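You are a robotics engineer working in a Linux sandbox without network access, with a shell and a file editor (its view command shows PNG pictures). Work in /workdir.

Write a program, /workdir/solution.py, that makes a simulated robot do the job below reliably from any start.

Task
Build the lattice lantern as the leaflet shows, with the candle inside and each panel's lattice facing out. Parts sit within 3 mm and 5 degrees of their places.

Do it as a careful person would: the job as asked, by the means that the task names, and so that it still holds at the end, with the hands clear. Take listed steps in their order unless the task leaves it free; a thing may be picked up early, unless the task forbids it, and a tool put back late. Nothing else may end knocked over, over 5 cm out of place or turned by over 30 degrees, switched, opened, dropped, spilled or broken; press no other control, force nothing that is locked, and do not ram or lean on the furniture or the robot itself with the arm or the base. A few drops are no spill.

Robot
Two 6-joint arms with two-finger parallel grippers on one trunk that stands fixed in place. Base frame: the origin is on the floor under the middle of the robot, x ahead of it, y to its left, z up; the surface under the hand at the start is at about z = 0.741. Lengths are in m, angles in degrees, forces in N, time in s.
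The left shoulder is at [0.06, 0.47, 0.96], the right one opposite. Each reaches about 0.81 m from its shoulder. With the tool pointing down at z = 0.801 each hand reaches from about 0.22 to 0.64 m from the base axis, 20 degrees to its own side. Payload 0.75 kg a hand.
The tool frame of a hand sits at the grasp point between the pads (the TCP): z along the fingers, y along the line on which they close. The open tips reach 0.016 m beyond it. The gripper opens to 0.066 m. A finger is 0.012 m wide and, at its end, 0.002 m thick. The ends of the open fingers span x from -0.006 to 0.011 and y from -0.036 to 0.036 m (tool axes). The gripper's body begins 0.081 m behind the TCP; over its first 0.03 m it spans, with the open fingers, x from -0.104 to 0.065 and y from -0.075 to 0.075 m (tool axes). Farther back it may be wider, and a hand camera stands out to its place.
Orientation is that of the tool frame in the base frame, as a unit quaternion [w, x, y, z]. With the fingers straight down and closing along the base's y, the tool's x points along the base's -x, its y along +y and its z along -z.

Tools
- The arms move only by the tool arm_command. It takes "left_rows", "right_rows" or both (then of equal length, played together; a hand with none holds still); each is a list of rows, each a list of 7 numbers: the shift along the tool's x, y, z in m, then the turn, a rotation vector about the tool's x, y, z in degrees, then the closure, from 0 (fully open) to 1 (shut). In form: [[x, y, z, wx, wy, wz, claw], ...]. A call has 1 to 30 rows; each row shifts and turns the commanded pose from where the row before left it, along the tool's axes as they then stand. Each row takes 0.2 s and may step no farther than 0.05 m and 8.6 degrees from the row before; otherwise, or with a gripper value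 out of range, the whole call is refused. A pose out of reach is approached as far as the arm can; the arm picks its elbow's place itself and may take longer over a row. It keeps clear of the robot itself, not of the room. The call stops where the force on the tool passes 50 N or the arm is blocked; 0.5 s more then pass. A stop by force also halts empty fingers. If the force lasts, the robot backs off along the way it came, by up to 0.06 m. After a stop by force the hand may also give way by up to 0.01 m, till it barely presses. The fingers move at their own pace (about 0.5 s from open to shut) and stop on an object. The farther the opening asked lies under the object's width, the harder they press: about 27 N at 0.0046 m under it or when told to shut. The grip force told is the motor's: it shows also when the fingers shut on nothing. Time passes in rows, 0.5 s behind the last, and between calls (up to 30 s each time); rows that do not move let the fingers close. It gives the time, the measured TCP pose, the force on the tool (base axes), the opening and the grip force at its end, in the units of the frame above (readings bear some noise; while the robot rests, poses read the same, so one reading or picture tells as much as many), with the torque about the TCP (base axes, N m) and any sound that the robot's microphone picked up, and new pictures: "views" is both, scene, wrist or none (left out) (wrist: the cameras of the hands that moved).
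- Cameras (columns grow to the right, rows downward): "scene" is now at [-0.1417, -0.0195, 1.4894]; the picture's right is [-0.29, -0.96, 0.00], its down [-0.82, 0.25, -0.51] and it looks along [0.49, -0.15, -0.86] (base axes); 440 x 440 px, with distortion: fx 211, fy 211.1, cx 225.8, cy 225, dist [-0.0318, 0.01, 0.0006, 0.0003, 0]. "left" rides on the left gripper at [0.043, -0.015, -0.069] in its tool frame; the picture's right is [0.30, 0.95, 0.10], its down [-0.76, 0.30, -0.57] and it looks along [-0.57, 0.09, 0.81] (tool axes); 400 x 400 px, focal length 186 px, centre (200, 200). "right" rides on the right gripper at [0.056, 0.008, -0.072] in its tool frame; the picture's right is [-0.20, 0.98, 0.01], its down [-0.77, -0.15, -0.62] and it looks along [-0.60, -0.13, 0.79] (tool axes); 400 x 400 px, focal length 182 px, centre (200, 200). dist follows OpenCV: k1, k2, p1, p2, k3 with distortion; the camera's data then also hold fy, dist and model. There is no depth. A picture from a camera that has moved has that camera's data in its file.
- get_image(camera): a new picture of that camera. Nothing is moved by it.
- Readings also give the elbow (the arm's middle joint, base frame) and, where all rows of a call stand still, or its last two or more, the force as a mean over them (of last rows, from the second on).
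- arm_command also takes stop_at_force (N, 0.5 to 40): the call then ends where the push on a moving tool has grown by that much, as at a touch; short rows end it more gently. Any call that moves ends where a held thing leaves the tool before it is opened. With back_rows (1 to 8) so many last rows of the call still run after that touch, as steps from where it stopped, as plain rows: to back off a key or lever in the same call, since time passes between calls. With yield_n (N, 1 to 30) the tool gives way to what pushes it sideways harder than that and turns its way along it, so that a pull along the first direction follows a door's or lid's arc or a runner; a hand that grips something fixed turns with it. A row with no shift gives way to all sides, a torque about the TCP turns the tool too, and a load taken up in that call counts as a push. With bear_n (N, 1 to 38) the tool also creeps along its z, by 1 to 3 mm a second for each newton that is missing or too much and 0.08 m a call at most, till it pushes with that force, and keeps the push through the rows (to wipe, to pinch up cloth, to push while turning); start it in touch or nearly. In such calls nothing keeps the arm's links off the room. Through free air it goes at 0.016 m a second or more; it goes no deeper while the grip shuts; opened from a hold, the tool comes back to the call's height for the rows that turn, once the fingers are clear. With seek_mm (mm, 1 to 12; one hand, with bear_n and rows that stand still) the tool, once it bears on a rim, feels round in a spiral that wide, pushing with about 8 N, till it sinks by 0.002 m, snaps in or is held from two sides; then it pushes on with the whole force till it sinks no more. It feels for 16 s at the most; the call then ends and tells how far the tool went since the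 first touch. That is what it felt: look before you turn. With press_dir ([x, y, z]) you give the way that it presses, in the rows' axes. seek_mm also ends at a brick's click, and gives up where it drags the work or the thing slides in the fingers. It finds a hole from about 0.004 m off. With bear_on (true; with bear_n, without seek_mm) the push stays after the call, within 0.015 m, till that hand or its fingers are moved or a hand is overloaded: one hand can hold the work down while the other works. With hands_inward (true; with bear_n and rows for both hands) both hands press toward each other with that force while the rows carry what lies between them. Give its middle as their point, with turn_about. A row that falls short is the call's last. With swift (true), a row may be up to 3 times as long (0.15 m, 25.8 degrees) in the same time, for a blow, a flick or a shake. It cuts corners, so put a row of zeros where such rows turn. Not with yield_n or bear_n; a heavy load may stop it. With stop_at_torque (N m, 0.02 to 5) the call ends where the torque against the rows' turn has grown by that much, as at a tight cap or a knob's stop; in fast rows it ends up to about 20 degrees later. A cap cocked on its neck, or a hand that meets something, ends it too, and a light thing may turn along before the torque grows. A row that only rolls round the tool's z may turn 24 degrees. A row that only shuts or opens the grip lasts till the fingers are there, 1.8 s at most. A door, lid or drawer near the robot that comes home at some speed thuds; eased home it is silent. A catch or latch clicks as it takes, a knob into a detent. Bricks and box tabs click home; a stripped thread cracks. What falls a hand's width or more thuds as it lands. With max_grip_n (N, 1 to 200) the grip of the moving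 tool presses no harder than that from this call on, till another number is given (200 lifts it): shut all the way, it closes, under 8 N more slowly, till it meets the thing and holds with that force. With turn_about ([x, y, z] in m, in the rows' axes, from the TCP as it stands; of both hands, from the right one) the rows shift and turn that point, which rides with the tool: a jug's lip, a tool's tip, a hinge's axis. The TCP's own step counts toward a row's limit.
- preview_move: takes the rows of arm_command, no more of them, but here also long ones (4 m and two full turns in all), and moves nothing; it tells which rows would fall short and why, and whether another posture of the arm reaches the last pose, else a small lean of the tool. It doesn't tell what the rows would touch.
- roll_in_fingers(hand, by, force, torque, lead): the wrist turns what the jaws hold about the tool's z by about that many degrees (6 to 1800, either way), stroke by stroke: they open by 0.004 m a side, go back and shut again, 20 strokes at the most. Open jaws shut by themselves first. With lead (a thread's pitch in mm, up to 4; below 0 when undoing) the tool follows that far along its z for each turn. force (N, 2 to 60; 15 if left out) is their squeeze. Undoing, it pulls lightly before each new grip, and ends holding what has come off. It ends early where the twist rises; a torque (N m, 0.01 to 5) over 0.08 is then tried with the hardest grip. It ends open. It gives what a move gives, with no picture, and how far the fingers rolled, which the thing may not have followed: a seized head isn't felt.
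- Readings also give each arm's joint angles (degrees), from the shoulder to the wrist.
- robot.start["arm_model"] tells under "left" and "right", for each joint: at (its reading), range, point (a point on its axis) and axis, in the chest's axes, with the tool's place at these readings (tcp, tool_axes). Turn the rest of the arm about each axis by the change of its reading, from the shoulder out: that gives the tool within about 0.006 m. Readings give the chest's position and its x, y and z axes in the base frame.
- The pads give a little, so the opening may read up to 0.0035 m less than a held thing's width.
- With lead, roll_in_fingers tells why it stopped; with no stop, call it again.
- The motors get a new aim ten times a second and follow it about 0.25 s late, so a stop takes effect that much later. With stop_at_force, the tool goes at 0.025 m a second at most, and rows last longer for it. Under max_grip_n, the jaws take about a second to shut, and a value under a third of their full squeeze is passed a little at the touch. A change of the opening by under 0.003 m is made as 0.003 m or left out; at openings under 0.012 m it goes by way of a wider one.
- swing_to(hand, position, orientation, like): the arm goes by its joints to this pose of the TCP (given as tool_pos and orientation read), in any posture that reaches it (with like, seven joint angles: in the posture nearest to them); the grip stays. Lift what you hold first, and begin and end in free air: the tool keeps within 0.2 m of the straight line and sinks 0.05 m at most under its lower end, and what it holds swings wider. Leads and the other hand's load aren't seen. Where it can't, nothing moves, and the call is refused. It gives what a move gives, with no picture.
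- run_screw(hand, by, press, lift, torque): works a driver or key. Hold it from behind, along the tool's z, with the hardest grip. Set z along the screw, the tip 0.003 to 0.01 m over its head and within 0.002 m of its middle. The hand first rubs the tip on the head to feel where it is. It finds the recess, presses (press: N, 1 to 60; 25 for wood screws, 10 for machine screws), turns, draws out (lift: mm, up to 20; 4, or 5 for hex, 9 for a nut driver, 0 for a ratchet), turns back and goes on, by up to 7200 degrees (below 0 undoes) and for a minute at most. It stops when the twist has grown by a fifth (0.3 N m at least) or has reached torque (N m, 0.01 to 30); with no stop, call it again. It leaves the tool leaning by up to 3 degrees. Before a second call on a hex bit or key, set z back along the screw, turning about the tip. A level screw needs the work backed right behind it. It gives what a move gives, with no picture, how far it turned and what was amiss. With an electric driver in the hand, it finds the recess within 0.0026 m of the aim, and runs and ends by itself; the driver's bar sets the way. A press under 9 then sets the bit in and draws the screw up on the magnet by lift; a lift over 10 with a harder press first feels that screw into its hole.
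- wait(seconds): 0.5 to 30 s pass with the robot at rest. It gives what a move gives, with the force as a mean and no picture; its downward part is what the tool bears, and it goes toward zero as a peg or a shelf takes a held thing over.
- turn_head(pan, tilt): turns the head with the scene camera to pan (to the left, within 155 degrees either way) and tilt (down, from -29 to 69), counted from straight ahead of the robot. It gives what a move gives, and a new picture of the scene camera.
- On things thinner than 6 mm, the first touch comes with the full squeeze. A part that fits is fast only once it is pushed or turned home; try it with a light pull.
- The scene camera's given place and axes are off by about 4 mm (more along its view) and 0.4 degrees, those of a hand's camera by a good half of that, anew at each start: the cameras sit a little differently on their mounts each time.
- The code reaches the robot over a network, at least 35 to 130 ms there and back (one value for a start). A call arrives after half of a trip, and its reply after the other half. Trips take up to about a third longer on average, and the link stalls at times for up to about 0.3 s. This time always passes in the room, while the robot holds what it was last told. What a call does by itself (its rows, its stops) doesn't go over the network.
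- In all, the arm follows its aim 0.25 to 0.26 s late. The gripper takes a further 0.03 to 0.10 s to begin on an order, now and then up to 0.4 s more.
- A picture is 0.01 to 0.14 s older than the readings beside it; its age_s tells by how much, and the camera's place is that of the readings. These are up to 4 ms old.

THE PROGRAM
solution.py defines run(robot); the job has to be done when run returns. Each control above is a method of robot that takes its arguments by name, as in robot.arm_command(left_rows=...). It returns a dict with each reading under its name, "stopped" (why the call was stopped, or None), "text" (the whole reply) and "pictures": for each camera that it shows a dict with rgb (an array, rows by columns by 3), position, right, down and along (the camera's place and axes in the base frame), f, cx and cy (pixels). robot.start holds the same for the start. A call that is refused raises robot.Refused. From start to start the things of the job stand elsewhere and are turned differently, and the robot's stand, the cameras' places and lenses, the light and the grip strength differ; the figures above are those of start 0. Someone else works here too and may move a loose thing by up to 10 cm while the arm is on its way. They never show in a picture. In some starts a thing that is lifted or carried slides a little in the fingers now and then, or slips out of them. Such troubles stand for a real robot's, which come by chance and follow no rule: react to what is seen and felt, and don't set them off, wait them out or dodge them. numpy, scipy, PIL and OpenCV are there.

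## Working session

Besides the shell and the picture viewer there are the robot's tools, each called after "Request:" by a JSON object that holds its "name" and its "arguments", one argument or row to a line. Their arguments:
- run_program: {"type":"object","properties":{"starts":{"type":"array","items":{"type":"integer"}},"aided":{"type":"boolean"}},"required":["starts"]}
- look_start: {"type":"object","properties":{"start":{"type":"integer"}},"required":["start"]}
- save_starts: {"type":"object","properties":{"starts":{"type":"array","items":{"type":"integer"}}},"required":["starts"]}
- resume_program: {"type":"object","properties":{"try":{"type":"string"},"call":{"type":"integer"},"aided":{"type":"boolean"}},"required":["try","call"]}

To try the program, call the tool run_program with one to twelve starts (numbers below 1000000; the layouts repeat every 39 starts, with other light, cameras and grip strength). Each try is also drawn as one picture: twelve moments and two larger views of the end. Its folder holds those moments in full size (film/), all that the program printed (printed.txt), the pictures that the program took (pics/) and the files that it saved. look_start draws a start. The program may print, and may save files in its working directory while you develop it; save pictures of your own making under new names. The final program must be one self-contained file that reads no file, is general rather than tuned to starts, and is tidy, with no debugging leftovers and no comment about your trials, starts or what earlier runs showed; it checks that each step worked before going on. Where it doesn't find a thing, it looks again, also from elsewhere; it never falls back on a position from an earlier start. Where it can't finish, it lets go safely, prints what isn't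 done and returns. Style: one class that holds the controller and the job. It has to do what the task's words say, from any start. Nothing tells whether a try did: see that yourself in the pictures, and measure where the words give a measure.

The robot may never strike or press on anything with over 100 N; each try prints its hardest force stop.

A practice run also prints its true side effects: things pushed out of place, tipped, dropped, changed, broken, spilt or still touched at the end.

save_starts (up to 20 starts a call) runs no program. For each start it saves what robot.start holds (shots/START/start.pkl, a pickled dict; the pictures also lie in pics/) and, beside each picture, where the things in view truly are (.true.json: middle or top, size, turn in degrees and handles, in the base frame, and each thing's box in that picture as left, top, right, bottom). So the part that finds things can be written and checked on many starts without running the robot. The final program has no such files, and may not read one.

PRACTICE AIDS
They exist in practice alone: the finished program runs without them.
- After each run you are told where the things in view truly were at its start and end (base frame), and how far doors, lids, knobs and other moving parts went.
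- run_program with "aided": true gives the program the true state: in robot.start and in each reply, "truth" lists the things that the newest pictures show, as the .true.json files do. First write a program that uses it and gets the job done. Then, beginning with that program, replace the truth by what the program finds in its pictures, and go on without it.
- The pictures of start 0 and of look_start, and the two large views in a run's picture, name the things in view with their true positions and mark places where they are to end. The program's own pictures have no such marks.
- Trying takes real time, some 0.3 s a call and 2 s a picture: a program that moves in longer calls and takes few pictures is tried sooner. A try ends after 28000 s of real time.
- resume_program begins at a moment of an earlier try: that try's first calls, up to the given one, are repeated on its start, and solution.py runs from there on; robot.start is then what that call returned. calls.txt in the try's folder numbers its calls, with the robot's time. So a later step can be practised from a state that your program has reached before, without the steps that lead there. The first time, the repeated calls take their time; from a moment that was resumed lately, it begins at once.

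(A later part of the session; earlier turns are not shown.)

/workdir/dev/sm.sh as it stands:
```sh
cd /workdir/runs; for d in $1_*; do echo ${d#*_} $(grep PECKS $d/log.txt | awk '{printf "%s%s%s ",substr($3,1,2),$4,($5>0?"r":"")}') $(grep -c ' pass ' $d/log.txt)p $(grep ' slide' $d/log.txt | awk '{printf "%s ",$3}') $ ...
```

```bash
cd /workdir && cmp solution.py dev/lantern.py && echo same && wc -l solution.py && ls && ls runs 2>/dev/null | tail -5; grep -n "open(\|pickle\|import " solution.py | head -20
```

```text
same
1993 solution.py
dev
pics
runs
shots
solution.py
src
src_v1
src_v2
src_v3
src_v4
src_v5
src_v6
start0
v
036_start84
036_start85
036_start86
036_start88
036_start89
8:import itertools
9:from types import SimpleNamespace as Record
11:import cv2
12:import numpy as np
13:from scipy.optimize import linear_sum_assignment
14:from scipy.spatial import cKDTree
15:from scipy.spatial.distance import cdist
16:from scipy.spatial.transform import Rotation
```

```bash
cd /workdir && cat sm.sh; ls -d */ ; ls -d */*036* 2>/dev/null
```

```text
dev/
pics/
runs/
shots/
src/
src_v1/
src_v2/
src_v3/
src_v4/
src_v5/
src_v6/
start0/
v/
runs/036_start126
runs/036_start78
runs/036_start79
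runs/036_start80
runs/036_start81
runs/036_start82
runs/036_start83
runs/036_start84
runs/036_start85
runs/036_start86
runs/036_start88
runs/036_start89cat: sm.sh: No such file or directory
```

```bash
cd /workdir/runs/036_start85 && ls && cat printed.txt && wc -l calls.txt && tail -3 calls.txt | cut -c1-300 && ls film && ls pics | wc -l
```

```text
calls.txt
film
film.png
pics
printed.txt
solution.py
Trouble: panel 1 does not run in its grooves
Trouble: panel 4 does not run in its grooves
Trouble: panel 4 cannot be brought to a seat
Trouble: panel 4 cannot be brought to a seat
Trouble: panel 4 cannot be brought to a seat
Trouble: panel 4 lies where it cannot be taken
Trouble: panel 4 cannot be brought to a seat
Trouble: panel 4 lies where it cannot be taken
Trouble: panel 4 cannot be brought to a seat
Trouble: panel 4 lies where it cannot be taken
Trouble: panel 4 cannot be brought to a seat
Trouble: panel 4 lies where it cannot be taken
Trouble: panel 4 cannot be brought to a seat
Trouble: panel 4 lies where it cannot be taken
Trouble: panel 4 cannot be brought to a seat
Trouble: panel 4 lies where it cannot be taken
Trouble: panel 4 cannot be brought to a seat
Trouble: panel 4 is not where it was
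Trouble: the right arm finds no free way
905 calls.txt
903 2088.7 s arm_command
904 2088.8 s get_image
905 2095.4 s arm_command
00_0s.png
01_58s.png
02_127s.png
03_207s.png
04_353s.png
05_559s.png
06_903s.png
07_1115s.png
08_1312s.png
09_1499s.png
10_1842s.png
11_2095s.png
580
```

```bash
cd /workdir && wc -l src/*.py && cat src/d_job.py | sed -n 1,520p
```

```text
   493 src/a_head.py
   492 src/b_see.py
   407 src/c_move.py
   601 src/d_job.py
  1993 total

    # ------------------------------------------------------------------------ finding the parts

    def adopt(self, picture, part):
        """Takes a lost part's place from a picture, if it shows there."""
        score, local, growth = self.detect(picture, part)
        if score > 0.08:
            part.local, part.home, part.misses, part.sightings = local, local, 0, 0
            self.doubt(part.states, np.sqrt(np.diag(self.on_table(part, 10, 4))), afresh=True)
            if self.covariance[1, 1] > 0.025 ** 2:
                self.correct(np.eye(len(self.covariance))[1] * growth)
                self.covariance[1, 1] = 0.02 ** 2
        return score > 0.08

    def recover(self, pictures, part, place):
        """Takes a fallen part's pose from several pictures of a place, if it shows there."""
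        def evidence(local):
            part.local = local
            if part.kind in FACES:
                return self.pose(part)[:3, Z] @ (self.middle(part) - place)
            return sum(len(edges) * (edge_match(picture, view[None], edges)[0] - 0.12)
                       for picture, view, edges in self.sights(pictures, [part], 8))

        part.sightings = part.misses = 0
        poses, found = self.landings(pictures, part, place), []
        while len(poses) and len(found) < 6:
            part.local = shift(z=-self.table) @ poses[0]
            poses = poses[length(apply(poses, self.hulls(part)[0]).mean(1) - self.middle(part)) > 0.02]
            score = self.refit(part, pictures, self.jolted(part), TWELFTHS[:None if part.kind == "post" else 1])
            clear = gaps(self.middle(part)[None], np.zeros(1), self.obstacles(skip=[part])) > 0
            found.append((score * clear, part.local))
        score, local = max(found, key=lambda item: item[0])
        turns = self.likenesses(part)
        part.local = max(local @ turns[[0, len(turns) // 2]], key=evidence) if score > CERTAIN else None
        return score > CERTAIN

    def likenesses(self, part):
        middle = shift(*self.hulls(part)[0].mean(0))
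        return middle @ LIKENESSES[part.kind] @ inverse(middle)

    def jolted(self, part):
        """Covariance, in a part's own axes, of small shifts and of small turns about its middle."""
        moves = adjoint(shift(*self.hulls(part)[0].mean(0))) * spread(3, 3)
        return moves @ moves.T

    @staticmethod
    def on_table(part, sliding, turning):
        """Covariance, in a part's own axes, of so many small moves on the table."""
        moves = np.kron(np.eye(2), part.local[:3, :3].T) * ON_TABLE * np.repeat([sliding, turning], 3)
        return moves @ moves.T

    def find(self, part, by_head):
        """Searches the table for a part: with the head, if that is still worth trying, then with the hands."""
        overview = self.look_from_head()
        part.local = part.parent = None
        for member in self.family(part):
            member.facing *= member.fitted
        places = [part.last_seen] * (part.last_seen is not None) + SEARCH_PLACES
        if not (by_head and self.adopt(overview, part) or any(self.seek(part, place) for place in places)):
            part.decoys = []
            raise RuntimeError(f"{part.name} is nowhere to be seen")
        self.map_room(overview)

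    def seek(self, part, place):
        """Looks for a part round a place on the table, for a fallen one from all sides; tells whether it is there."""
        place = np.r_[place, self.table]
        arm, pictures = self.free_arm(place), []
        if not part.fallen:
            self.aim_camera(arm, place[None], 0.3, keep_out=self.low_air())
            return self.adopt(self.look(arm), part)
        covered = [other for other in self.located() if length(self.middle(other.parent or other) - place) < 0.15]
        patch = place + box_points(box(120, 120, 30, 31), 0.06)
        for _ in range(6):
            self.aim_camera(arm, patch, 0.22, pictures, keep_out=self.low_air())
            pictures.append(self.look(arm, covered))
        return self.recover(pictures, part, place)

    def low_air(self):
        """The layer over the table in which parts may stand, as an obstacle."""
        return [(shift(z=self.table), box(2000, 2000, 0, 165))]

    def free_arm(self, point):
        """The empty hand that is nearest to a point, with the other one out of its way."""
        arm = self.nearest_arm(point)
        if arm.part:
            arm = self.other(arm)
        self.park(self.other(arm))
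        return arm

    def survey(self):
        """Finds the parts and calibrates both arms on them."""
        roots = [part for part in self.parts if not part.parent]
        for part in roots:
            part.local = None
        for arm in self.arms:
            home = arm.shoulder @ links(self.parked(arm))[-1]
            self.read(self.robot.swing_to(hand=arm.name, position=home[:3, 3].tolist(), orientation=[0, 0, 1, 0]))
            self.doubt(arm.states, ARM_ERRORS, afresh=True)
            arm.slack = np.zeros(6)
        picture = self.look_from_head()
        roots = [part for part in roots if self.adopt(picture, part) or part in self.stands]
        self.map_room(picture)
        for stand in self.stands:
            if stand.local is None:
                self.find(stand, by_head=False)
        for arm in self.arms:
            near = sorted(roots, key=lambda part: length(self.middle(part) - arm.shoulder[:3, 3]))[:4]
            self.park(self.other(arm))
            postures = []
            for part in [self.base, *near, self.base, *near[1:], self.base]:
                self.aim_camera(arm, self.outline(self.family(part), 25), 0.26, (), postures, self.low_air())
                picture = self.look(arm)
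                if not part.sightings:
                    self.track(picture, part)
                postures.append(arm.joints)
            if self.base.misses:
                raise RuntimeError(f"the {arm.name} hand's pictures do not agree with each other")
        self.surveyed = True

    def agreement(self, members, pictures, prior=np.diag(spread(1, 1) ** 2)):
        """How well the pictures agree with the poses of some parts; what doesn't show cannot disagree."""
        sights = self.sights(pictures, members, 25)
        return self.align(sights, np.pad(prior, (0, 1)))[1] if sights else 1

    def confirm(self, root, pictures):
        """Raises if the pictures show that a thing on the table, with all it carries, has been moved."""
        if self.agreement(self.family(root), pictures, self.on_table(root, 1, 1)) < CONVINCING:
            root.misses = MISSES
            raise RuntimeError(f"{root.name} is not where it was")

    def measure(self, root):
        """Measures a thing on the table from two sides, and seeks it if it is gone; gives the pictures."""
        for _ in range(4):
            sought = root.local is None or root.misses >= MISSES
            if sought:
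                self.find(root, by_head=len(root.decoys) < 2 and not root.fallen)
            arm, pictures = self.free_arm(self.middle(root)), []
            for _ in range(2):
                self.aim_camera(arm, self.outline(self.family(root)[1:] or [root]), 0.17, pictures)
                pictures.append(self.look(arm, self.family(root)))
            prior, needed = (self.jolted(root), CERTAIN) if root.fallen else (self.on_table(root, 5, 5), CONVINCING)
            if sought and root in self.stands:
                self.refit(root, pictures, prior, self.likenesses(root))
            if (score := self.refit(root, pictures, prior)) > needed:
                self.track(pictures[-1], root)
                if not root.misses or root in self.stands and score > OBVIOUS:
                    root.decoys, root.misses = [], 0
                    return pictures
            elif sought:
                root.decoys.append(self.middle(root)[:2])
            root.misses = MISSES
        raise RuntimeError(f"{root.name} cannot be made out")

    def inspect(self, parts, pictures):
        """Adds pictures from more sides till it is clear how some parts stand; gives the clear ones."""
        arm = pictures[0].camera
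        unclear = [part for part in parts if not self.is_read(part) or self.agreement([part], pictures) < CERTAIN]
        while (unclear := [part for part in unclear if not self.make_out(part, pictures)]) and len(pictures) < 7:
            self.aim_camera(arm, self.outline(unclear[:1]), 0.17, pictures)
            pictures.append(self.look(arm, unclear))
        if len(unclear) == len(parts):
            raise RuntimeError(f"it cannot be told which way {unclear[0].name} faces")
        return [part for part in parts if part not in unclear]

    def make_out(self, part, pictures):
        """Measures how a part sits in its stand and reads its faces; tells whether that is clear now."""
        part.facing, turns = np.zeros(2), QUARTERS[:None if part.kind == "post" else 1]
        if part.parent and self.refit(part, pictures, np.diag(PLAY[part.parent.kind] ** 2), turns) <= CONVINCING:
            if len(self.sights(pictures, [part], 25)) > 3:
                self.lose(part)
                raise RuntimeError(f"{part.name} has left its place")
            return False
        for picture in pictures if part.kind in FACES else ():
            self.read_faces(picture, part)
        return self.is_read(part)

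    # ------------------------------------------------------------------------ gripping

    def excess(self, arm, part):
        """How much wider the fingers stand than when they hold this part squarely."""
        return min(arm.opening + MM - self.widths(part), key=abs)

    def holds(self, arm, part):
        return abs(self.excess(arm, part)) < 3 * MM

    def grip(self, arm, part, grasp, skew=0.0):
        """Brings the open hand over a part and shuts it; gives the grasp that it has truly got."""
        def tool(back=0.0):
            return skewed(self.pose(part) @ grasp, skew, self.jaws(part)) @ shift(z=-back)

        self.set_opening(arm, max(self.jaws(part), 0 if part.arm else 0.04))
        self.travel(arm, self.solve(arm, tool(STAND_OFF)))
        if part.arm:
            self.measure_held(part)
        else:
            root = part.parent or part
            self.doubt(root.states, np.sqrt(np.diag(self.on_table(root, 1, 1))))
            self.confirm(root, [self.look(arm)])
        self.set_opening(arm, self.jaws(part))
        for back, tolerance in ((25, 2), (8, 2), (0, 0.8)):
            self.settle(arm, tool(back * MM), (tool() @ PINCH)[:3, 3], tolerance * MM)
        if length(between(tool() @ PINCH, self.tool(arm) @ PINCH)[:3]) < 4 * MM:
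            self.set_opening(arm, 0)
            if self.holds(arm, part) or skew and arm.opening > SHUT:
                return slipped(grasp, inverse(self.pose(part)) @ self.tool(arm), 0)
        self.let_go(arm, part)
        part.fumbles.append(grasp)
        if len(part.fumbles) > 1 and not part.arm and part not in self.stands:
            self.lose(part)
        raise RuntimeError(f"the {arm.name} hand has missed {part.name}")

    def attach(self, arm, part, grasp):
        part.arm, part.parent, part.fitted, arm.part = arm, None, False, part
        part.grasp, part.local, part.cramped = grasp, inverse(grasp), 0
        self.doubt(part.states, spread(1.5, 1.5), afresh=True)

    def let_go(self, arm, part):
        """Opens the fingers a little and draws the hand back along them."""
        arm.part = None
        self.set_opening(arm, self.jaws(part))
        self.glide(arm, self.tool(arm) @ shift(z=-STAND_OFF))

    def check_hold(self, arm):
        """Raises, and marks the part as lost, if it has left the fingers; what hangs by an end is put down first."""
        part = arm.part
        if part and not self.holds(arm, part):
            if arm.opening > SHUT:
                self.set_down(part)
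            arm.part = None
            self.lose(part)
            raise RuntimeError(f"{part.name} has slipped")

    def lose(self, part):
        part.fitted, part.fallen, part.last_seen = False, True, self.middle(part)[:2]
        part.arm = part.parent = part.local = None
        self.strays.append(part)

    def pick(self, arm, part, grasp, skew):
        stand, lift = part.parent, self.lift(part)
        self.park(self.other(arm))
        self.attach(arm, part, self.grip(arm, part, grasp, skew))
        if stand:
            self.doubt(stand.states, 2 * ON_TABLE)
        self.glide(arm, shift(z=lift) @ self.tool(arm))
        if skew and part.kind != "panel" and self.excess(arm, part) > 0.6 * MM:
            self.set_down(part)
            raise RuntimeError(f"{part.name} sat askew in the fingers")
        self.check_hold(arm)

    def measure_held(self, part):
        """Measures, with both hands' cameras, how a part sits in the fingers; gives the pictures."""
        self.check_hold(part.arm)
        pictures = [self.look(arm, [part]) for arm in (self.other(part.arm), part.arm)]
        for slip in (3, 10):
            part.local = inverse(slipped(part.grasp, inverse(part.local), 2.5))
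            moves = adjoint(inverse(part.local) @ PINCH) * spread((slip, 0.6, slip), (0.5, slip, 0.5))
            moves[3 + X] *= part.kind not in BARS
            score, part.misses = self.refit(part, pictures, moves @ moves.T), 0
            self.track(pictures[0], part)
            if score > CONVINCING and not part.misses:
                break
        if score <= CONVINCING:
            raise RuntimeError(f"{part.name} cannot be made out in the fingers")
        self.track(pictures[1], part)
        return pictures

    def hand_over(self, part, taker, grasp, meeting):
        giver = part.arm
        self.park(taker)
        self.travel(giver, self.solve(giver, meeting @ inverse(part.local)))
        self.aim_camera(taker, self.outline([part]), 0.17)
        self.measure_held(part)
        self.attach(taker, part, self.grip(taker, part, grasp))
        self.let_go(giver, part)
        self.check_hold(taker)

    def set_down(self, part, keep_out=()):
        """Puts a held part on a free place of the table, lying if the grasp allows it."""
        arm, others = part.arm, self.obstacles(skip=[part]) + list(keep_out)
        self.park(self.other(arm))
        x, y, yaws = combinations(np.arange(0.24, 0.6, 0.03), SIDE[arm.name] * np.arange(-0.1, 0.6, 0.03),
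                                  np.arange(12) * 30 * DEG)
        lying = RESTS[part.kind][0]
        rests = [shift(z=-apply(lying, self.hulls(part)[0])[:, Z].min()) @ lying] + [shift()] * (part.kind in FACES)
        places = np.vstack([shift(x, y, self.table) @ turn(Z, yaws) @ rest for rest in rests])
        tools = places @ inverse(part.local)
        joints = self.solve(arm, np.array([tools, shift(z=LIFT) @ tools @ shift(z=-STAND_OFF)]))
        standing = np.arange(len(places)) >= len(x)
        costs = (strain(joints).max(0) + 0.2 * length(joints[0] - arm.joints) + 10 * standing
                 + 5 * length(places[:, :2, 3] - HANDY_PLACE) - 300 * self.margin(part, places, others))
        hand = hand_balls(self.jaws(part))
        usable = (index for batch in np.array_split(np.argsort(costs)[:np.isfinite(costs).sum()], 20) if len(batch)
                  for index in batch[self.clearance(arm, joints[0, batch], hand, others) > 0])
        place = places[next(usable, costs.argmin())]
        self.travel(arm, self.solve(arm, shift(z=LIFT) @ place @ inverse(part.local)))
        for height in (0.01, -MM):
            self.glide(arm, shift(z=height) @ place @ inverse(part.local))
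        part.arm, part.local = None, shift(z=-self.table) @ place
        self.doubt(part.states, np.sqrt(np.diag(self.on_table(part, 3, 3))), afresh=True)
        self.let_go(arm, part)

    def put_aside(self, part, keep_out):
        self.measure(part)
        costs = self.pickings(part)
        if np.isinf(costs.min()):
            raise RuntimeError(f"{part.name} cannot be taken out of the way")
        skew, hand, grasp = np.unravel_index(costs.argmin(), costs.shape)
        self.pick(self.arms[hand], part, self.grasps(part)[0][grasp], SKEWS[skew])
        self.set_down(part, keep_out)

    def nudge(self, part):
        """Drags a part that cannot be pinched where it lies, with the shut fingers on its top, to where it can."""
        start, middle, others, moves = part.local, self.middle(part), self.obstacles(skip=[part]), []
        core, up = self.hulls(part)[0] + [[2.5 * MM], [-2.5 * MM]], abs(start[Z, :3]).argmax()
        for way, distance in itertools.product(np.delete(np.eye(3), up, 0), (25, -25, 40, -40, 60, -60)):
            part.local = start @ shift(*way * distance * MM)
            if gaps(apply(self.pose(part), box_points(core, 3 * MM)), np.zeros(1), others) > -1.5 * MM:
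                moves.append((self.pickings(part).min() + (distance / 30) ** 2, self.middle(part) - middle))
        part.local = start
        cost, move = min(moves, key=lambda item: item[0], default=(np.inf, np.zeros(3)))
        spot = middle + [0, 0, np.ptp(core[:, up]) / 2 - 0.5 * MM]
        yaws, tilts = combinations(np.arange(0, 360, 15) * DEG, np.arange(-48, 49, 12) * DEG)
        strokes = np.array([fingertips_at(spot + share * move + [0, 0, rise], yaws, tilts)
                            for share, rise in ((0, LIFT), (0, FINE), (0, 0), (1, 0), (1, LIFT))])
        joints = np.array([self.solve(arm, strokes) for arm in self.arms])
        gap = np.min([[self.clearance(arm, stage, hand_balls(0, FINE), others) for stage in stages]
                      for arm, stages in zip(self.arms, joints)], 1)
        costs = np.where(gap > 0, cost + strain(joints).max(1) + abs(tilts), np.inf)
        if np.isinf(costs.min()):
            raise RuntimeError(f"{part.name} lies where it cannot be taken")
        hand, stroke = np.unravel_index(costs.argmin(), costs.shape)
        arm = self.arms[hand]
        self.park(self.other(arm))
        self.set_opening(arm, 0)
        self.travel(arm, joints[hand, 0, stroke])
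        self.settle(arm, strokes[1, stroke], spot, MM)
        self.glide(arm, strokes[2:, stroke], 4 * MM, catch_up=0)
        self.lose(part)

    def make_room(self, part):
        """Eases matters for a part that has no route: it is put down or dragged clear, or else counts as cramped."""
        if part.arm:
            moved = (part.kind != "panel" or part.cramped > 1) and self.attempt(self.set_down, part)
        else:
            moved = not part.parent and (part.kind == "panel" or part.cramped > 1) and self.attempt(self.nudge, part)
        part.cramped = 0 if moved else part.cramped + 1

    def slide(self, stand):
        """Slides the base or the rack to a better place, or clears the way for that; tells whether there is one."""
        move = self.better_place(stand)
        if move and move.arm.part:
            self.set_down(move.arm.part)
        elif move and move.in_way:
            self.put_aside(move.in_way[0], [(pose, self.hulls(stand)[0]) for pose in move.way])
        elif move:
            self.drag(stand, move.arm, move.grasp, move.way[1:])
        return bool(move)

    def drag(self, stand, arm, grasp, way):
        self.park(self.other(arm))
        grasp, start = self.grip(arm, stand, grasp), self.pose(stand)
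        try:
            for pose in way:
                self.glide(arm, pose @ grasp, 0.006)
                if not self.holds(arm, stand):
                    raise RuntimeError(f"{stand.name} has slipped out of the fingers")
        finally:
            stand.local = stand.local @ twist(between(start, self.tool(arm) @ inverse(grasp)) * (ON_TABLE > 0))
            self.doubt(stand.states, 4 * ON_TABLE)
            self.let_go(arm, stand)
        self.measure(stand)

    # ------------------------------------------------------------------------ fitting

    def above(self, part, heights):
        """Poses of a part at these heights over its seat."""
        return self.pose(self.base) @ part.seat @ shift(z=heights)

    def offset(self, part):
        return between(self.above(part, 0), self.pose(part))

    def height(self, part):
        """How high the higher end of a part is over its seat."""
        offset = self.offset(part)
        return offset[Z] + abs(offset[3 + Y]) * min(self.hulls(part)[0, 1, X], PITCH * MM)

    def lower(self, part, heights, pace=0.012, catch_up=0.75):
        self.glide(part.arm, self.above(part, heights) @ inverse(part.local), pace, catch_up)

    def watch(self, part):
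        """Measures a held part against the lantern, and raises if the hand can no longer bring it in."""
        self.doubt(self.base.states, ON_TABLE)
        pictures = self.measure_held(part)
        self.confirm(self.base, pictures)
        joints = self.solve(part.arm, self.above(part, np.array([SLIDE, self.mouth(part.kind)])) @ inverse(part.local))
        if (joints != joints.clip(*STOPS)).any():
            raise RuntimeError(f"{part.name} has turned too far in the fingers")
        return pictures

    def pass_ledge(self, part, ledge, aside):
        """Tries once to lower a part past heights at which it can catch, with the aim this far aside.

        If it lands on a rim, it is rubbed round and, failing that, raised again.
        Gives how far off the part has landed, or None if it is in.
        """
        def entered():
            if self.height(part) < ledge[-1] - ENTERED:
                self.watch(part)
            return self.height(part) < ledge[-1] - ENTERED

        gently, clear = part.kind == "panel", self.above(part, self.mouth(part.kind) + POISE)
        aims = self.above(part, ledge[[0, 0, -1]] + np.array([4, 1, -4.2 if gently else -5.5]) * MM) @ shift(*aside)
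        self.settle(part.arm, aims[0] @ inverse(part.local), aims[0, :3, 3], 0.8 * MM)
        self.glide(part.arm, aims[1:] @ inverse(part.local), 2 * MM)
        landing = self.offset(part)[:2]
        if gently and self.height(part) > ledge[-1] - 2.5 * MM:
            self.glide(part.arm, aims[-1] @ inverse(part.local))
        if entered():
            return None
        for size in RUBS[part.kind]:
            self.glide(part.arm, aims[-1] @ spiral(*size) @ inverse(part.local), 2 * MM, catch_up=0)
            if entered():
                return None
        self.glide(part.arm, clear @ inverse(part.local), catch_up=0)
        self.watch(part)
        return landing

    def sink(self, part):
        """Lowers a part into its seat, ledge by ledge and stage by stage, as far as the fingers have room."""
        arm, depths = part.arm, np.linspace(0, 1.5 * SLIDE * (part.kind == "panel"), 7)
        room = self.clearance(arm, self.solve(arm, self.above(part, depths) @ inverse(part.local)),
                              hand_balls(self.jaws(part), FINE), self.obstacles(arm))
        depth, aside, misses, snags = depths[room.clip(None, 5 * MM).argmax()], np.zeros(2), 0, 0
        ledges = np.array(HANDLING[part.kind].ledges) * MM * self.scale
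        while (height := self.height(part)) > depth + (1.7 + 0.5 * snags) * MM and misses < 8 and snags < 5:
            ahead = ledges[height > ledges[:, -1] - ENTERED]
            if len(ahead):
                landing = self.pass_ledge(part, ahead[0], aside)
                if landing is not None:
                    misses += 1
                    aside = self.random.normal(-0.3 * landing.clip(-2 * MM, 2 * MM), 0.12 * MM * min(misses, 7))
                continue
            aim = max(height - 0.02, depth - (1.5 + 2 * snags) * MM)
            self.lower(part, aim, 4 * MM, catch_up=0.75 * (height < ledges.min() - 0.015))
            stuck = self.offset(part)[Z] > max(aim, depth) + 6 * MM
            snags += stuck or aim < depth
            if stuck and part.kind == "panel" and len(part.watched_from) < 3:
                raise RuntimeError(f"{part.name} does not run in its grooves")
            if stuck:
                self.lower(part, self.offset(part)[Z] + 3 * MM, catch_up=0)
                self.watch(part)
        if height > min(depth + SLIDE, ledges.min() - ENTERED) or length(self.offset(part)[:2]) > 0.01:
            raise RuntimeError(f"{part.name} does not go into its seat")

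    def insert(self, part):
        """Brings a held part over its seat, lowers it in under the other hand's camera and lets it go.

        A part that has lain on the table only has its faces read there, as its route may have to change.
        """
        arm, helper, mouth = part.arm, self.other(part.arm), self.mouth(part.kind)
        self.park(helper)
        self.travel(arm, self.solve(arm, self.above(part, mouth + HOVER) @ inverse(part.local)))
        swept = self.solve(arm, self.above(part, np.linspace(0, mouth, 3)) @ inverse(part.local))
        rim = box_points(self.hulls(part)[0] * [1, 1, 0], 0.02)
        self.aim_camera(helper, thinned(np.vstack(apply(self.above(part, mouth + np.array([MM, 0.014])), rim)), 40),
                        0.11 + 0.4 * np.ptp(rim[:, X]), postures=part.watched_from,
                        keep_out=[item for joints in swept for item in self.arm_boxes(arm, joints)])
        pictures = self.watch(part)
        if not self.is_read(part):
            self.inspect([part], pictures)
            return
        part.watched_from.append(helper.joints)
        try:
            self.lower(part, mouth + POISE)
            self.watch(part)
            self.sink(part)
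        except RuntimeError:
            self.reviewed = False
            if arm.part:
                self.lower(part, mouth + HOVER, catch_up=0)
            raise
        part.arm, part.parent, part.local = None, self.base, part.seat.copy()
        self.doubt(part.states, PLAY["base"], afresh=True)
        self.let_go(arm, part)
        self.doubt(self.base.states, 2 * ON_TABLE)
        self.check_seat(part, [self.look(camera, [part]) for camera in (helper, arm)])

    def check_seat(self, part, pictures):
        """Measures whether a part sits in its seat, and looks from more sides before it says no.

        The candle's turn is free, and a panel's sides and foot hardly show between the posts.
        """
        weights = {"candle": (1, 1, 1, 1, 1, 0), "panel": (0, 0.5, 1, 1, 1, 1)}.get(part.kind, 1)
        for _ in range(3):
            guesses = [shift(), inverse(part.local) @ part.seat]
            seen = self.refit(part, pictures, np.diag(PLAY["base"] ** 2), guesses) > CONVINCING
            error = between(part.seat, part.local) * weights
            part.fitted = bool(seen and length(error[:3]) < 3 * MM and length(error[3:]) < 4 * DEG)
            if part.fitted:
                part.local = part.seat @ twist(error.clip(-SEATED, SEATED))
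                self.doubt(part.states, SEATED, afresh=True)
                return
            arm = self.free_arm(self.middle(part))
            self.aim_camera(arm, self.outline([part]), 0.17, pictures)
            pictures = pictures[-2:] + [self.look(arm, [part])]
        if not seen:
            self.lose(part)
        raise RuntimeError(f"{part.name} does not sit in its seat")

    # ------------------------------------------------------------------------ the job

    def undone(self):
        """The parts that are still to be fitted, in the leaflet's order."""
        return [part for kind in ORDER for part in self.all_of(kind) if not part.fitted]

    def next_parts(self):
        """Measures the parts to choose from next; after a trouble, loose ones and those in a stand take turns."""
        parts = [part for part in self.undone() if part.kind == self.undone()[0].kind]
        first = min(parts, key=lambda part: (part.parent is not self.base, part.rounds, not part.fallen))
        parts = [part for part in parts if part is first or part.parent and part.parent is first.parent]
```

```bash
cd /workdir && sed -n 520,601p src/d_job.py; cat src/c_move.py
```

```text
        parts = [part for part in parts if part is first or part.parent and part.parent is first.parent]
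        for part in parts:
            part.rounds += 1
            part.fallen |= part.rounds > 2 and not part.parent
        pictures = self.measure(first.parent or first)
        if first.parent:
            parts = self.inspect(parts, pictures)
            if first.parent.kind == "rack":
                self.slide(first.parent)
        return parts

    def fit_next(self):
        """Fits one more part, or makes room for it."""
        for stand in self.stands:
            if (stand.local is None or stand.misses >= MISSES) and (stand is self.base or self.family(stand)[1:]):
                self.measure(stand)
        if not self.family(self.base)[1:] and self.slides < 8 and self.slide(self.base):
            self.slides += 1
            return
        parts = [arm.part for arm in self.arms if arm.part]
        if parts and parts[0].kind != self.undone()[0].kind:
            self.set_down(parts.pop())
        if not parts:
            parts = self.next_parts()
        route = self.next_route(parts)
        if not route:
            self.make_room(parts[0])
            raise RuntimeError(f"{parts[0].name} cannot be brought to a seat")
        part, part.seat = route.part, route.seat
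        for arm, grasp, meeting in route.legs:
            if meeting is not None:
                self.hand_over(part, arm, grasp, meeting)
            elif not part.arm:
                self.pick(arm, part, grasp, route.skew)
        self.insert(part)
        self.reviewed = bool(self.undone())

    def review(self):
        """Checks that all that has been fitted still sits in its seat."""
        pictures = self.measure(self.base)
        for part in self.family(self.base)[1:]:
            if part.fitted and self.agreement([part], pictures) < CONVINCING:
                self.check_seat(part, pictures)
        self.reviewed = True

    def next_step(self):
        for arm in self.arms:
            self.check_hold(arm)
        if not self.surveyed:
            self.survey()
        elif not self.reviewed:
            self.review()
        elif self.strays:
            self.measure(self.strays.pop())
        else:
            self.fit_next()

    @staticmethod
    def attempt(step, *arguments):
        """Runs a step and tells whether it worked."""
        try:
            step(*arguments)
        except Exception as trouble:
            print(f"Trouble: {trouble}")
            return False
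        return True

    def build(self):
        troubles = 0
        while (self.undone() or not self.reviewed) and troubles < PATIENCE:
            troubles += not self.attempt(self.next_step)
        for arm in self.arms:
            if self.attempt(self.check_hold, arm) and arm.part:
                self.attempt(self.set_down, arm.part)
        for arm in self.arms:
            self.attempt(self.park, arm)
        if self.undone():
            print("Not fitted:", ", ".join(part.name for part in self.undone()))


def run(robot):
    LanternBuilder(robot).build()
    # ------------------------------------------------------------------------ moving

    def follow(self, arm, path, pace=0.03):
        """Moves on from the last aim through joint readings, taking up each joint's dead band where it turns back."""
        commands = [arm.aim + SAG + arm.slack]
        for joints in path:
            change = joints - arm.aim
            arm.slack = np.where(abs(change) > 0.015 * DEG, np.sign(change) * FRICTION, arm.slack)
            for command in (arm.aim + SAG + arm.slack, joints + SAG + arm.slack):
                tools = links(np.linspace(commands[-1], command, 9))[-1]
                steps = between(tools[:-1], tools[1:]).reshape(8, 2, 3)
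                count = int(np.ceil(8 * (length(steps) / [pace, 7 * DEG]).max() - 1e-6))
                commands.extend(np.linspace(commands[-1], command, count + 1)[1:])
            arm.aim = joints
        tools = links(np.array(commands + 3 * commands[-1:]))[-1]
        self.send(arm, between(tools[:-1], tools[1:]))

    def send(self, arm, steps):
        rows = np.column_stack([steps[:, :3], steps[:, 3:] / DEG, np.full(len(steps), arm.closure)]).tolist()
        for first in range(0, len(rows), 30):
            reply = self.robot.arm_command(**{f"{arm.name}_rows": rows[first:first + 30]})
            self.read(reply)
            if reply["stopped"]:
                arm.aim, arm.slack = arm.joints, -SAG
                raise RuntimeError(f"the {arm.name} arm was stopped: {reply['stopped']}")

    def set_opening(self, arm, opening):
        closure = float(np.clip(1 - opening / FULL_OPENING, 0, 1))
        if closure != arm.closure:
            arm.closure = closure
            self.send(arm, np.zeros((5, 6)))

    def glide(self, arm, tools, pace=0.012, catch_up=0.75):
        """Moves the tool in straight lines through these poses, making up this share of what it has lagged.

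        Without catching up, the push stays bounded while the tool touches something.
        """
        arm.aim = arm.aim + catch_up * (arm.joints - arm.aim)
        last, path = self.tool(arm, arm.aim), []
        for tool in np.reshape(tools, (-1, 4, 4)):
            step = between(last, tool)
            shares = np.linspace(0, 1, int(length(step[:3]) / pace) + 2)[1:, None]
            path.extend(self.solve(arm, last @ twist(shares * step)))
            last = tool
        if abs(np.diff([arm.joints] + path, axis=0)).max() > 40 * DEG:
            raise RuntimeError(f"the {arm.name} arm cannot follow a straight line here")
        self.follow(arm, np.clip(path, *STOPS), pace * 1.5)

    def settle(self, arm, tool, point, tolerance):
        """Corrects the tool's pose till a point of the room that rides with it is near enough, or it is blocked."""
        riding, lag = apply(inverse(tool), point[None]), 0
        for attempt in range(12):
            self.glide(arm, tool)
            error = apply(self.tool(arm), riding)[0] - point
            lag += error * (attempt > 0)
            if length(error * [1, 1, 0.6]) < tolerance * 1.12 ** attempt or length(lag) > 0.012:
                return

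    def obstacles(self, arm=None, skip=()):
        """Boxes that an arm must keep clear of: the resting parts, the robot's body and the other arm."""
        boxes = [(self.pose(part), bounds) for part in self.located() for bounds in self.hulls(part)
                 if part not in skip and (not part.arm or arm and part.arm is not arm)]
        if arm:
            boxes += self.arm_boxes(self.other(arm), self.other(arm).joints)
        return boxes + [(shift(), bounds) for bounds in BODY]

    @staticmethod
    def arm_boxes(arm, joints):
        frames, span = arm.stand @ links(joints + arm.offsets), arm.opening / MM
        hand = HAND_BOXES + [box(60, 58 + span, -81, -20), box(38, 38 + span, -20, 16)]
        return [(frames[-1], bounds) for bounds in hand] + [(frames[3], box(380, 90, -45, 45, x=150))]

    @staticmethod
    def on_map(values, points):
        """Values of a map of the table top under these points."""
        cells = (points[..., 1::-1] - [GRID_Y[0], GRID_X[0]]) / CELL
        return lookup(values, cells.clip(0, np.array(GRID[::-1]) - 1))

    def room_gaps(self, centres, radii):
        """Least distance of each set of balls from the table and the foreign things on it."""
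        low, tall = np.moveaxis(self.on_map(self.room.distances, centres), -1, 0)
        height = centres[..., Z] - self.table
        low, tall = np.maximum(low, height - 0.08), np.maximum(tall + 0.25 * height, height - 0.31)
        return (np.minimum(height, np.minimum(low, tall)) - radii).min(-1)

    def clearance(self, arm, joints, hand, obstacles, load=None):
        """Least distance of the forearm, the hand and its load from everything, for each posture."""
        frames = [arm.stand @ frame for frame in links(joints + arm.offsets)]
        centres, radii = hand
        if load:
            carried = apply(load.local, np.vstack([box_points(bounds, 0.025) for bounds in self.hulls(load)]))
            centres, radii = np.vstack([centres, carried]), np.r_[radii, np.zeros(len(carried))]
        forearm = np.linspace(0.1, FOREARM, 5)[:, None] * [1, 0, 0]
        centres = np.concatenate([apply(frames[-1], centres), apply(frames[3], forearm)], -2)
        radii = np.r_[radii, np.full(len(forearm), 0.045)]
        return np.minimum(gaps(centres, radii, obstacles), self.room_gaps(centres, radii))

    def travel(self, arm, *goals):
        """Brings the arm to the first of these postures to which there is a free way."""
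        for goal in goals:
            if abs(goal - arm.joints).max() < 0.5 * DEG:
                return
            spare, way = self.way_to(arm, goal)
            if spare > (-0.012 if goal is goals[-1] else -0.005):
                arm.aim = arm.joints
                self.follow(arm, way)
                return
        raise RuntimeError(f"the {arm.name} arm finds no free way")

    def way_to(self, arm, goal):
        """The shortest of some ways that keeps clear of everything, or else the clearest: its room to spare, and it."""
        start, home, up = arm.joints, self.parked(arm), np.array([0, -DEG, 0, 0, 0, 0])
        ways = [[]] + [[start + up * a, goal + up * b] for a, b in itertools.product((2, 8, 16, 28), repeat=2)]
        ways += [[start + up * rise, home, goal + up * rise] for rise in (0, 10, 25)]
        ways += [[end + up * 12 + self.random.normal(0, 12 * DEG, 6) for end in (start, goal)] for _ in range(60)]
        hand, obstacles, best = hand_balls(arm.opening), self.obstacles(arm), (-np.inf, None)
        for way in ways:
            corners = [start, *(np.clip(via, LOWEST, HIGHEST) for via in way), goal]
            path = np.vstack([np.linspace(a, b, int(abs((b - a) * [3, 3, 2, 1, 1.5, 1]).max() / (5 * DEG)) + 2)
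                              for a, b in zip(corners, corners[1:])])
            gap, tips = self.clearance(arm, path, hand, obstacles, arm.part), self.tool(arm, path)[:, :3, 3]
            needed = np.minimum(*(gap[end] - 3 * MM + 0.15 * length(tips - tips[end]) for end in (0, -1)))
            spare = (gap - needed.clip(None, 0.025)).min()
            if spare > best[0]:
                best = spare, corners[1:]
            if spare >= 0:
                break
        return best

    @staticmethod
    def parked(arm):
        return solve_links(shift(0.3, -0.05 * SIDE[arm.name], 0.12) @ DOWN)

    def park(self, arm):
        if abs(arm.joints - self.parked(arm)).max() > 4 * DEG:
            self.travel(arm, self.parked(arm))

    # ------------------------------------------------------------------------ looking

    def look(self, arm, leave=()):
        reply = self.robot.get_image(camera=arm.name)
        return self.observe(arm, reply["pictures"][arm.name], leave)

    def aim_camera(self, arm, points, distance, earlier=(), postures=(), keep_out=()):
        """Brings a free hand's camera to where it sees these points well.

        It avoids the directions of earlier pictures, earlier postures, and extra boxes.
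        """
        target = points.mean(0)
        yaws, tilts, rolls, factors = combinations(np.arange(0, 360, 20) * DEG, np.array([15, 32, 48, 62, 76]) * DEG,
                                                   np.arange(0, 360, 45) * DEG, [1, 1.25, 1.6, 2.1, 2.8])
        eyes = shift(*target) @ turn(Z, yaws) @ turn(Y, tilts) @ DOWN @ turn(Z, rolls) @ shift(z=-distance * factors)
        joints = self.solve(arm, eyes @ turn(Y, 17 * DEG) @ shift(*-arm.mount[:3, 3]))
        costs = (0.3 * strain(joints) + 0.1 * length(joints - arm.joints)
                 + 4 * np.log(factors) + (tilts / DEG - 42) ** 2 / 900)
        for picture in earlier:
            toward = (target - picture.eye[:3, 3]) / length(target - picture.eye[:3, 3])
            costs += 6 * np.exp(-length(eyes[:, :3, Z] - toward) / 0.42)
        for posture in postures:
            costs += 3 * np.exp(-length((joints - posture) * [2, 2, 2, 1.5, 1.5, 0.7]) ** 2 / 2)
        order, obstacles, best = np.argsort(costs)[:np.isfinite(costs).sum()], self.obstacles(arm) + list(keep_out), []
        for first in range(0, len(order), 250):
            batch = order[first:first + 250]
            best.extend(batch[self.clearance(arm, joints[batch], hand_balls(FULL_OPENING), obstacles) > 0.02])
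            if len(best) > 120:
                break
        if not best:
            raise RuntimeError(f"the {arm.name} hand finds no place to look from")
        other = self.other(arm)
        starts, ends = np.tile(points, (len(best), 1)), np.repeat(eyes[best, :3, 3], len(points), 0)
        blocked = np.any([hidden(starts, ends, pose, boxes)
                          for pose, boxes in self.screens() + [(self.tool(other), hand_boxes(other.opening))]], 0)
        self.travel(arm, *joints[best][np.argsort(costs[best] + 8 * blocked.reshape(len(best), -1).mean(1))[:30:3]])
        self.set_opening(arm, FULL_OPENING)

    def outline(self, parts, most=60):
        """Some points of the room along the edges of these parts."""
        return thinned(np.vstack([self.edges_of(part, self.pose(part))[:, :3] for part in parts]), most)

    def nearest_arm(self, point):
        return min(self.arms, key=lambda arm: length(point - arm.shoulder[:3, 3]))

    def look_from_head(self):
        """Raises the hands clear of whatever may stand near them, parks them and takes the scene picture."""
        for arm in sorted(self.arms, key=lambda arm: -self.tool(arm)[Z, 3]):
            rise = self.table + 0.26 - self.tool(arm)[Z, 3]
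            if rise > 0:
                self.travel(arm, self.solve(arm, shift(z=rise) @ self.tool(arm)).clip(LOWEST, HIGHEST))
            self.park(arm)
        return self.picture(self.head, self.robot.get_image(camera="scene")["pictures"]["scene"])

    def map_room(self, picture):
        """Maps the table top, the low foreign things on it and the leaflets that stand behind them."""
        colour, bare, known = self.segment(picture)
        bare = self.table_map(picture, bare) > 0.6
        known = cv2.dilate(self.table_map(picture, known), np.ones((5, 5))) > 0
        top = cv2.erode(hulls_of(bare, 2000), np.ones((5, 5)))
        foreign = ~bare & ~known
        tall = hulls_of(foreign & (self.table_map(picture, colour)[..., 1] > 0.25) & (GRID_X[:, None] > 0.57), 300)
        low = cv2.morphologyEx(foreign * top, cv2.MORPH_OPEN, np.ones((5, 5)))
        self.room = Record(distances=np.dstack([distance_from(low), distance_from(tall)]),
                           free=distance_from(1 - top * (1 - low) * (1 - tall)))

    # ------------------------------------------------------------------------ planning

    def widths(self, part):
        """The widths that a part can have between the fingers."""
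        return np.array(HANDLING[part.kind].widths[:1 + part.fallen]) * MM * self.scale

    def jaws(self, part):
        """Opening with which the fingers pass over a part."""
        return min(self.widths(part).max() + HANDLING[part.kind].spare * MM, FULL_OPENING)

    def mouth(self, kind):
        """Height over its seat at which this kind of part first meets the lantern."""
        return HANDLING[kind].ledges[0][0] * MM * self.scale

    def lift(self, part):
        """How far a part is raised when it is picked."""
        return self.mouth(part.kind) + HOVER if part.parent is self.base else LIFT * (1 + part.fallen)

    def grasps(self, part):
        """A part's grasps and their costs; of a held part, the nearest one gives way to the true one."""
        tools, costs = grasps(part.kind, self.scale, part.fallen or part in self.stands)
        for fumble in part.fumbles:
            costs[nearest(fumble, tools)] += 2
        if part.arm:
            tools[nearest(inverse(part.local), tools)] = inverse(part.local)
        return tools, costs

    def access(self, part, poses, rise, obstacles=None, skew=0.0):
        """Cost, by pose, arm and grasp, of holding a part there, of raising it and of drawing the hand back.

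        Each time that a part has proved too cramped, the hand's generous outline may come nearer to other things.
        """
        tools, costs = self.grasps(part)
        hand, least = hand_balls(self.jaws(part), FINE if rise else 0.03), max(1 - 3 * part.cramped, -5) * MM
        tools, table = poses[:, None] @ tools, []
        if skew:
            tools, costs = skewed(tools, skew, self.jaws(part)), costs + abs(skew) / (3 * DEG)
        for arm in self.arms:
            joints = self.solve(arm, np.array([tools, tools @ shift(z=-STAND_OFF), shift(z=rise) @ tools]))
            cost = costs + strain(joints).max(0)
            cost[np.ptp(joints, axis=0).max(-1) > 90 * DEG] = np.inf
            for row, usable in enumerate(np.isfinite(cost)):
                if obstacles and usable.any():
                    gap = np.minimum(*(self.clearance(arm, end, hand, obstacles) for end in joints[:2, row, usable]))
                    cost[row, usable] += np.where(gap > least, np.interp(gap / MM, [-5, 1, 6], [20, 1.7, 0]), np.inf)
            table.append(cost)
        return np.stack(table, 1)

    def pickings(self, part):
        """Cost, by skew, arm and grasp, of picking a resting part."""
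        others = self.obstacles(skip=[part])
        skews = SKEWS[:1 if part.parent else None if part.kind == "panel" or part.cramped else 5]
        return np.vstack([self.access(part, self.pose(part)[None], self.lift(part), others, skew) for skew in skews])

    def sharing(self, part):
        """Cost, for each pair of grasps, of both hands holding the part at once."""
        key = part.kind, part.fallen
        if key not in self.shared:
            centres, radii = hand_balls(self.jaws(part))
            balls, reach = apply(grasps(part.kind, self.scale, part.fallen)[0], centres), radii + radii[:, None]
            gap = np.zeros((len(balls), len(balls)))
            for first, second in np.argwhere(np.triu(cdist(balls.mean(1), balls.mean(1)) > 0.09)):
                gap[first, second] = gap[second, first] = (cdist(balls[first], balls[second]) - reach).min()
            self.shared[key] = np.where(gap > 0.022, 0.04 / gap.clip(0.01), np.inf)
        return self.shared[key]

    def passes(self, part):
        """Cost, for each pair of a left and a right grasp, of handing a part over, and the best pose for it."""
        others = self.obstacles(skip=[part])
        in_air = 0.3 * self.access(part, MEETINGS, 0, others)
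        in_air[gaps(apply(MEETINGS, box_points(self.hulls(part)[-1], 0.02)), np.zeros(1), others) < 0.02] = np.inf
        pairs = in_air[:, 0, :, None] + in_air[:, 1, None, :]
        return pairs.min(0) + self.sharing(part) + PASSING, pairs.argmin(0)

    def routes(self, part, seats):
        """Cheapest way to bring a part to each seat, passing it between the hands as needed.

        A route has a cost, the pose on the base, the skew of the first grasp, and legs: an arm, a grasp,
        and the pose in the air at which that arm takes the part over (None for the first).
        """
        tools, rise, others = self.grasps(part)[0], self.mouth(part.kind) + HOVER, self.obstacles(skip=[part])
        if part.arm:
            held = np.full((1, 2, len(tools)), np.inf)
            held[0, self.arms.index(part.arm), nearest(inverse(part.local), tools)] = 0
        else:
            held = 0.5 * self.pickings(part)
        stages, givers, routes = [held.min(0)], [], []
        for seat in seats:
            goals = self.pose(self.base) @ seat
            at_goals = self.access(part, goals, rise, others)
            if part.kind == "panel":
                at_goals = np.minimum(at_goals, self.access(part, goals @ shift(z=SLIDE), rise - SLIDE, others) + 3)
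            at_goals += 20 * (abs(tools[:, Z, Y]) > 0.7)
            worth_passing = (stages[0] + at_goals).min() > held.min() + at_goals.min() + PASSING
            if worth_passing and part.kind != "candle" and not givers:
                pairs, meetings = self.passes(part)
                for _ in range(5):
                    totals = np.array([stages[-1][1] + pairs, stages[-1][0] + pairs.T])
                    stages.append(totals.min(-1))
                    givers.append(totals.argmin(-1))
            totals = np.array(stages)[:, None] + at_goals
            stage, goal, hand, grasp = np.unravel_index(totals.argmin(), totals.shape)
            legs = []
            for giver in givers[:stage][::-1]:
                given = giver[hand, grasp]
                meeting = meetings[given, grasp] if hand else meetings[grasp, given]
                legs.append((self.arms[hand], tools[grasp], MEETINGS[meeting]))
                hand, grasp = 1 - hand, given
            legs.append((self.arms[hand], tools[grasp], None))
            routes.append(Record(part=part, cost=totals.min(), seat=seat[goal], legs=legs[::-1],
                                 skew=SKEWS[held[:, hand, grasp].argmin()]))
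        return routes

    def next_route(self, parts):
        """Pairs like parts with the free seats at the least cost, and gives the hardest of these routes."""
        seats = self.seats(parts[0].kind)
        routes = [self.routes(part, seats) for part in parts]
        costs = np.array([[route.cost for route in row] for row in routes]).clip(0, 100)
        costs[costs.min(1) == 100] += 3 * costs.min(0)
        chosen = [routes[row][column] for row, column in zip(*linear_sum_assignment(costs))]
        return max((route for route in chosen if route.cost < 100), key=lambda route: route.cost, default=None)

    def seats(self, kind):
        """The free seats for this kind of part: for each, the poses on the base that fill it."""
        if kind == "candle":
            seats = (shift(z=17) @ TWELFTHS)[None]
        elif kind == "post":
            seats = QUARTERS[:, None] @ shift(-PITCH, -PITCH, 10)
        elif kind == "panel":
            seats = QUARTERS[:, None] @ shift(0, PITCH, 22)
        elif kind == "rail":
            seats = QUARTERS[:, None] @ shift(0, PITCH, 132) @ QUARTERS[::2]
        else:
            seats = QUARTERS[:2, None] @ shift(z=136) @ QUARTERS[::2]
        seats[..., :3, 3] *= MM * self.scale
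        for part in self.parts:
            if part.fitted and part.kind == kind:
                seats = seats[length(seats[:, 0, :3, 3] - part.local[:3, 3]) > 0.02]
            if part.fitted and part.kind == "rail" and kind in ("rail", "handle"):
                seats = seats[(abs(seats[:, 0, :3, X] @ part.local[:3, X]) > 0.7) == (kind == "rail")]
        return seats

    def margin(self, part, poses, obstacles):
        """Distance of a part, at poses on the table, from obstacles, foreign things and the table's edge."""
        points = apply(poses, box_points(self.hulls(part)[0], 0.025))
        return np.minimum(gaps(points, np.zeros(1), obstacles), self.on_map(self.room.free, points).min(-1) + 0.01)

    def can_slide(self, stand, places, obstacles):
        """Tells to which places a stand can slide straight, without nearing the obstacles too much."""
        pose, free = self.pose(stand), np.ones(len(places), bool)
        least, moves = min(self.margin(stand, pose[None], obstacles)[0] - MM, 0.012), between(pose, places)
        for share in np.linspace(1, 0.1, 10):
            if free.any():
                free[free] = self.margin(stand, pose @ twist(share * moves[free]), obstacles) > least
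        return free

    def effort(self, stand, poses):
        """How hard the hands would find the base's seats, or the rack's panels, with it at each pose."""
        if stand is self.base:
            work = [(self.all_of(kind)[-1], seat[0], self.mouth(kind) + HOVER)
                    for kind in ("candle", "post", "panel") for seat in self.seats(kind)]
        else:
            work = [(part, part.local, LIFT) for part in self.family(stand)[1:]]
        total = 0
        for part, local, rise in work:
            far = [part in self.located() and arm is not self.nearest_arm(self.middle(part)) for arm in self.arms]
            passing = np.multiply(far, 30 if part.kind == "candle" else PASSING)
            costs = self.access(part, poses @ local, rise).min(-1)
            total += (costs + 0.2 * costs ** 2 + passing).min(-1).clip(0, 40)
        return total

    def better_place(self, stand):
        """A slide of the base or the rack that makes the work much easier, if there is one.

        It has an arm, a grasp, the poses on its way and the loose parts that lie in that way.
        """
        pose, loose = self.pose(stand), []
        if stand is self.base:
            x, y, yaws = combinations(*[np.linspace(-0.28, 0.28, 29)] * 2, np.linspace(-45, 45, 7) * DEG)
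            places = shift(x, y) @ pose @ turn(Z, yaws)
            loose = [part for part in self.located() if part not in self.stands and not (part.parent or part.arm)
                     and self.pickings(part).min() < 12]
        else:
            x, y, yaws = combinations(*[np.linspace(-0.036, 0.036, 7)] * 2, np.linspace(-23, 23, 7) * DEG)
            places = (shift(x, y, self.table) @ stand.home @ turn(Z, yaws))[np.hypot(x, y) < 0.039]
        places = places[self.can_slide(stand, places, self.obstacles(skip=self.family(stand) + loose))]
        if not len(places):
            return None
        places = places[np.argsort(length(places[:, :2, 3] - HANDY_PLACE))]
        places = np.vstack([thinned(places[:350], 100), thinned(places[350:1500], 60)])
        moves, fixed = between(pose, places), self.obstacles(skip=self.family(stand) + loose)
        passable = [self.can_slide(stand, places, [(self.pose(part), self.hulls(part)[0])]) for part in loose]
        gains = (self.effort(stand, pose[None]) - self.effort(stand, places) - 10 * length(moves[:, :3])
                 - length(moves[:, 3:]) - 100 * (0.04 - self.margin(stand, places, fixed))
                 - sum(CLEARING * ~free for free in passable))
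        for index in np.argsort(-gains)[:min(20, (gains > WORTH_SLIDING).sum())]:
            way = pose @ twist(np.linspace(0, moves[index], int(length(moves[index] / spread(25, 15))) + 2))
            in_way = [part for part, free in zip(loose, passable) if not free[index]]
            costs = self.access(stand, way, FINE, self.obstacles(skip=[stand] + in_way)).mean(0)
            if costs.min() < 7.5:
                costs += [[5 * bool(arm.part)] for arm in self.arms]
                hand, grasp = np.unravel_index(costs.argmin(), costs.shape)
                return Record(arm=self.arms[hand], grasp=self.grasps(stand)[0][grasp], way=way, in_way=in_way)
        return None
```

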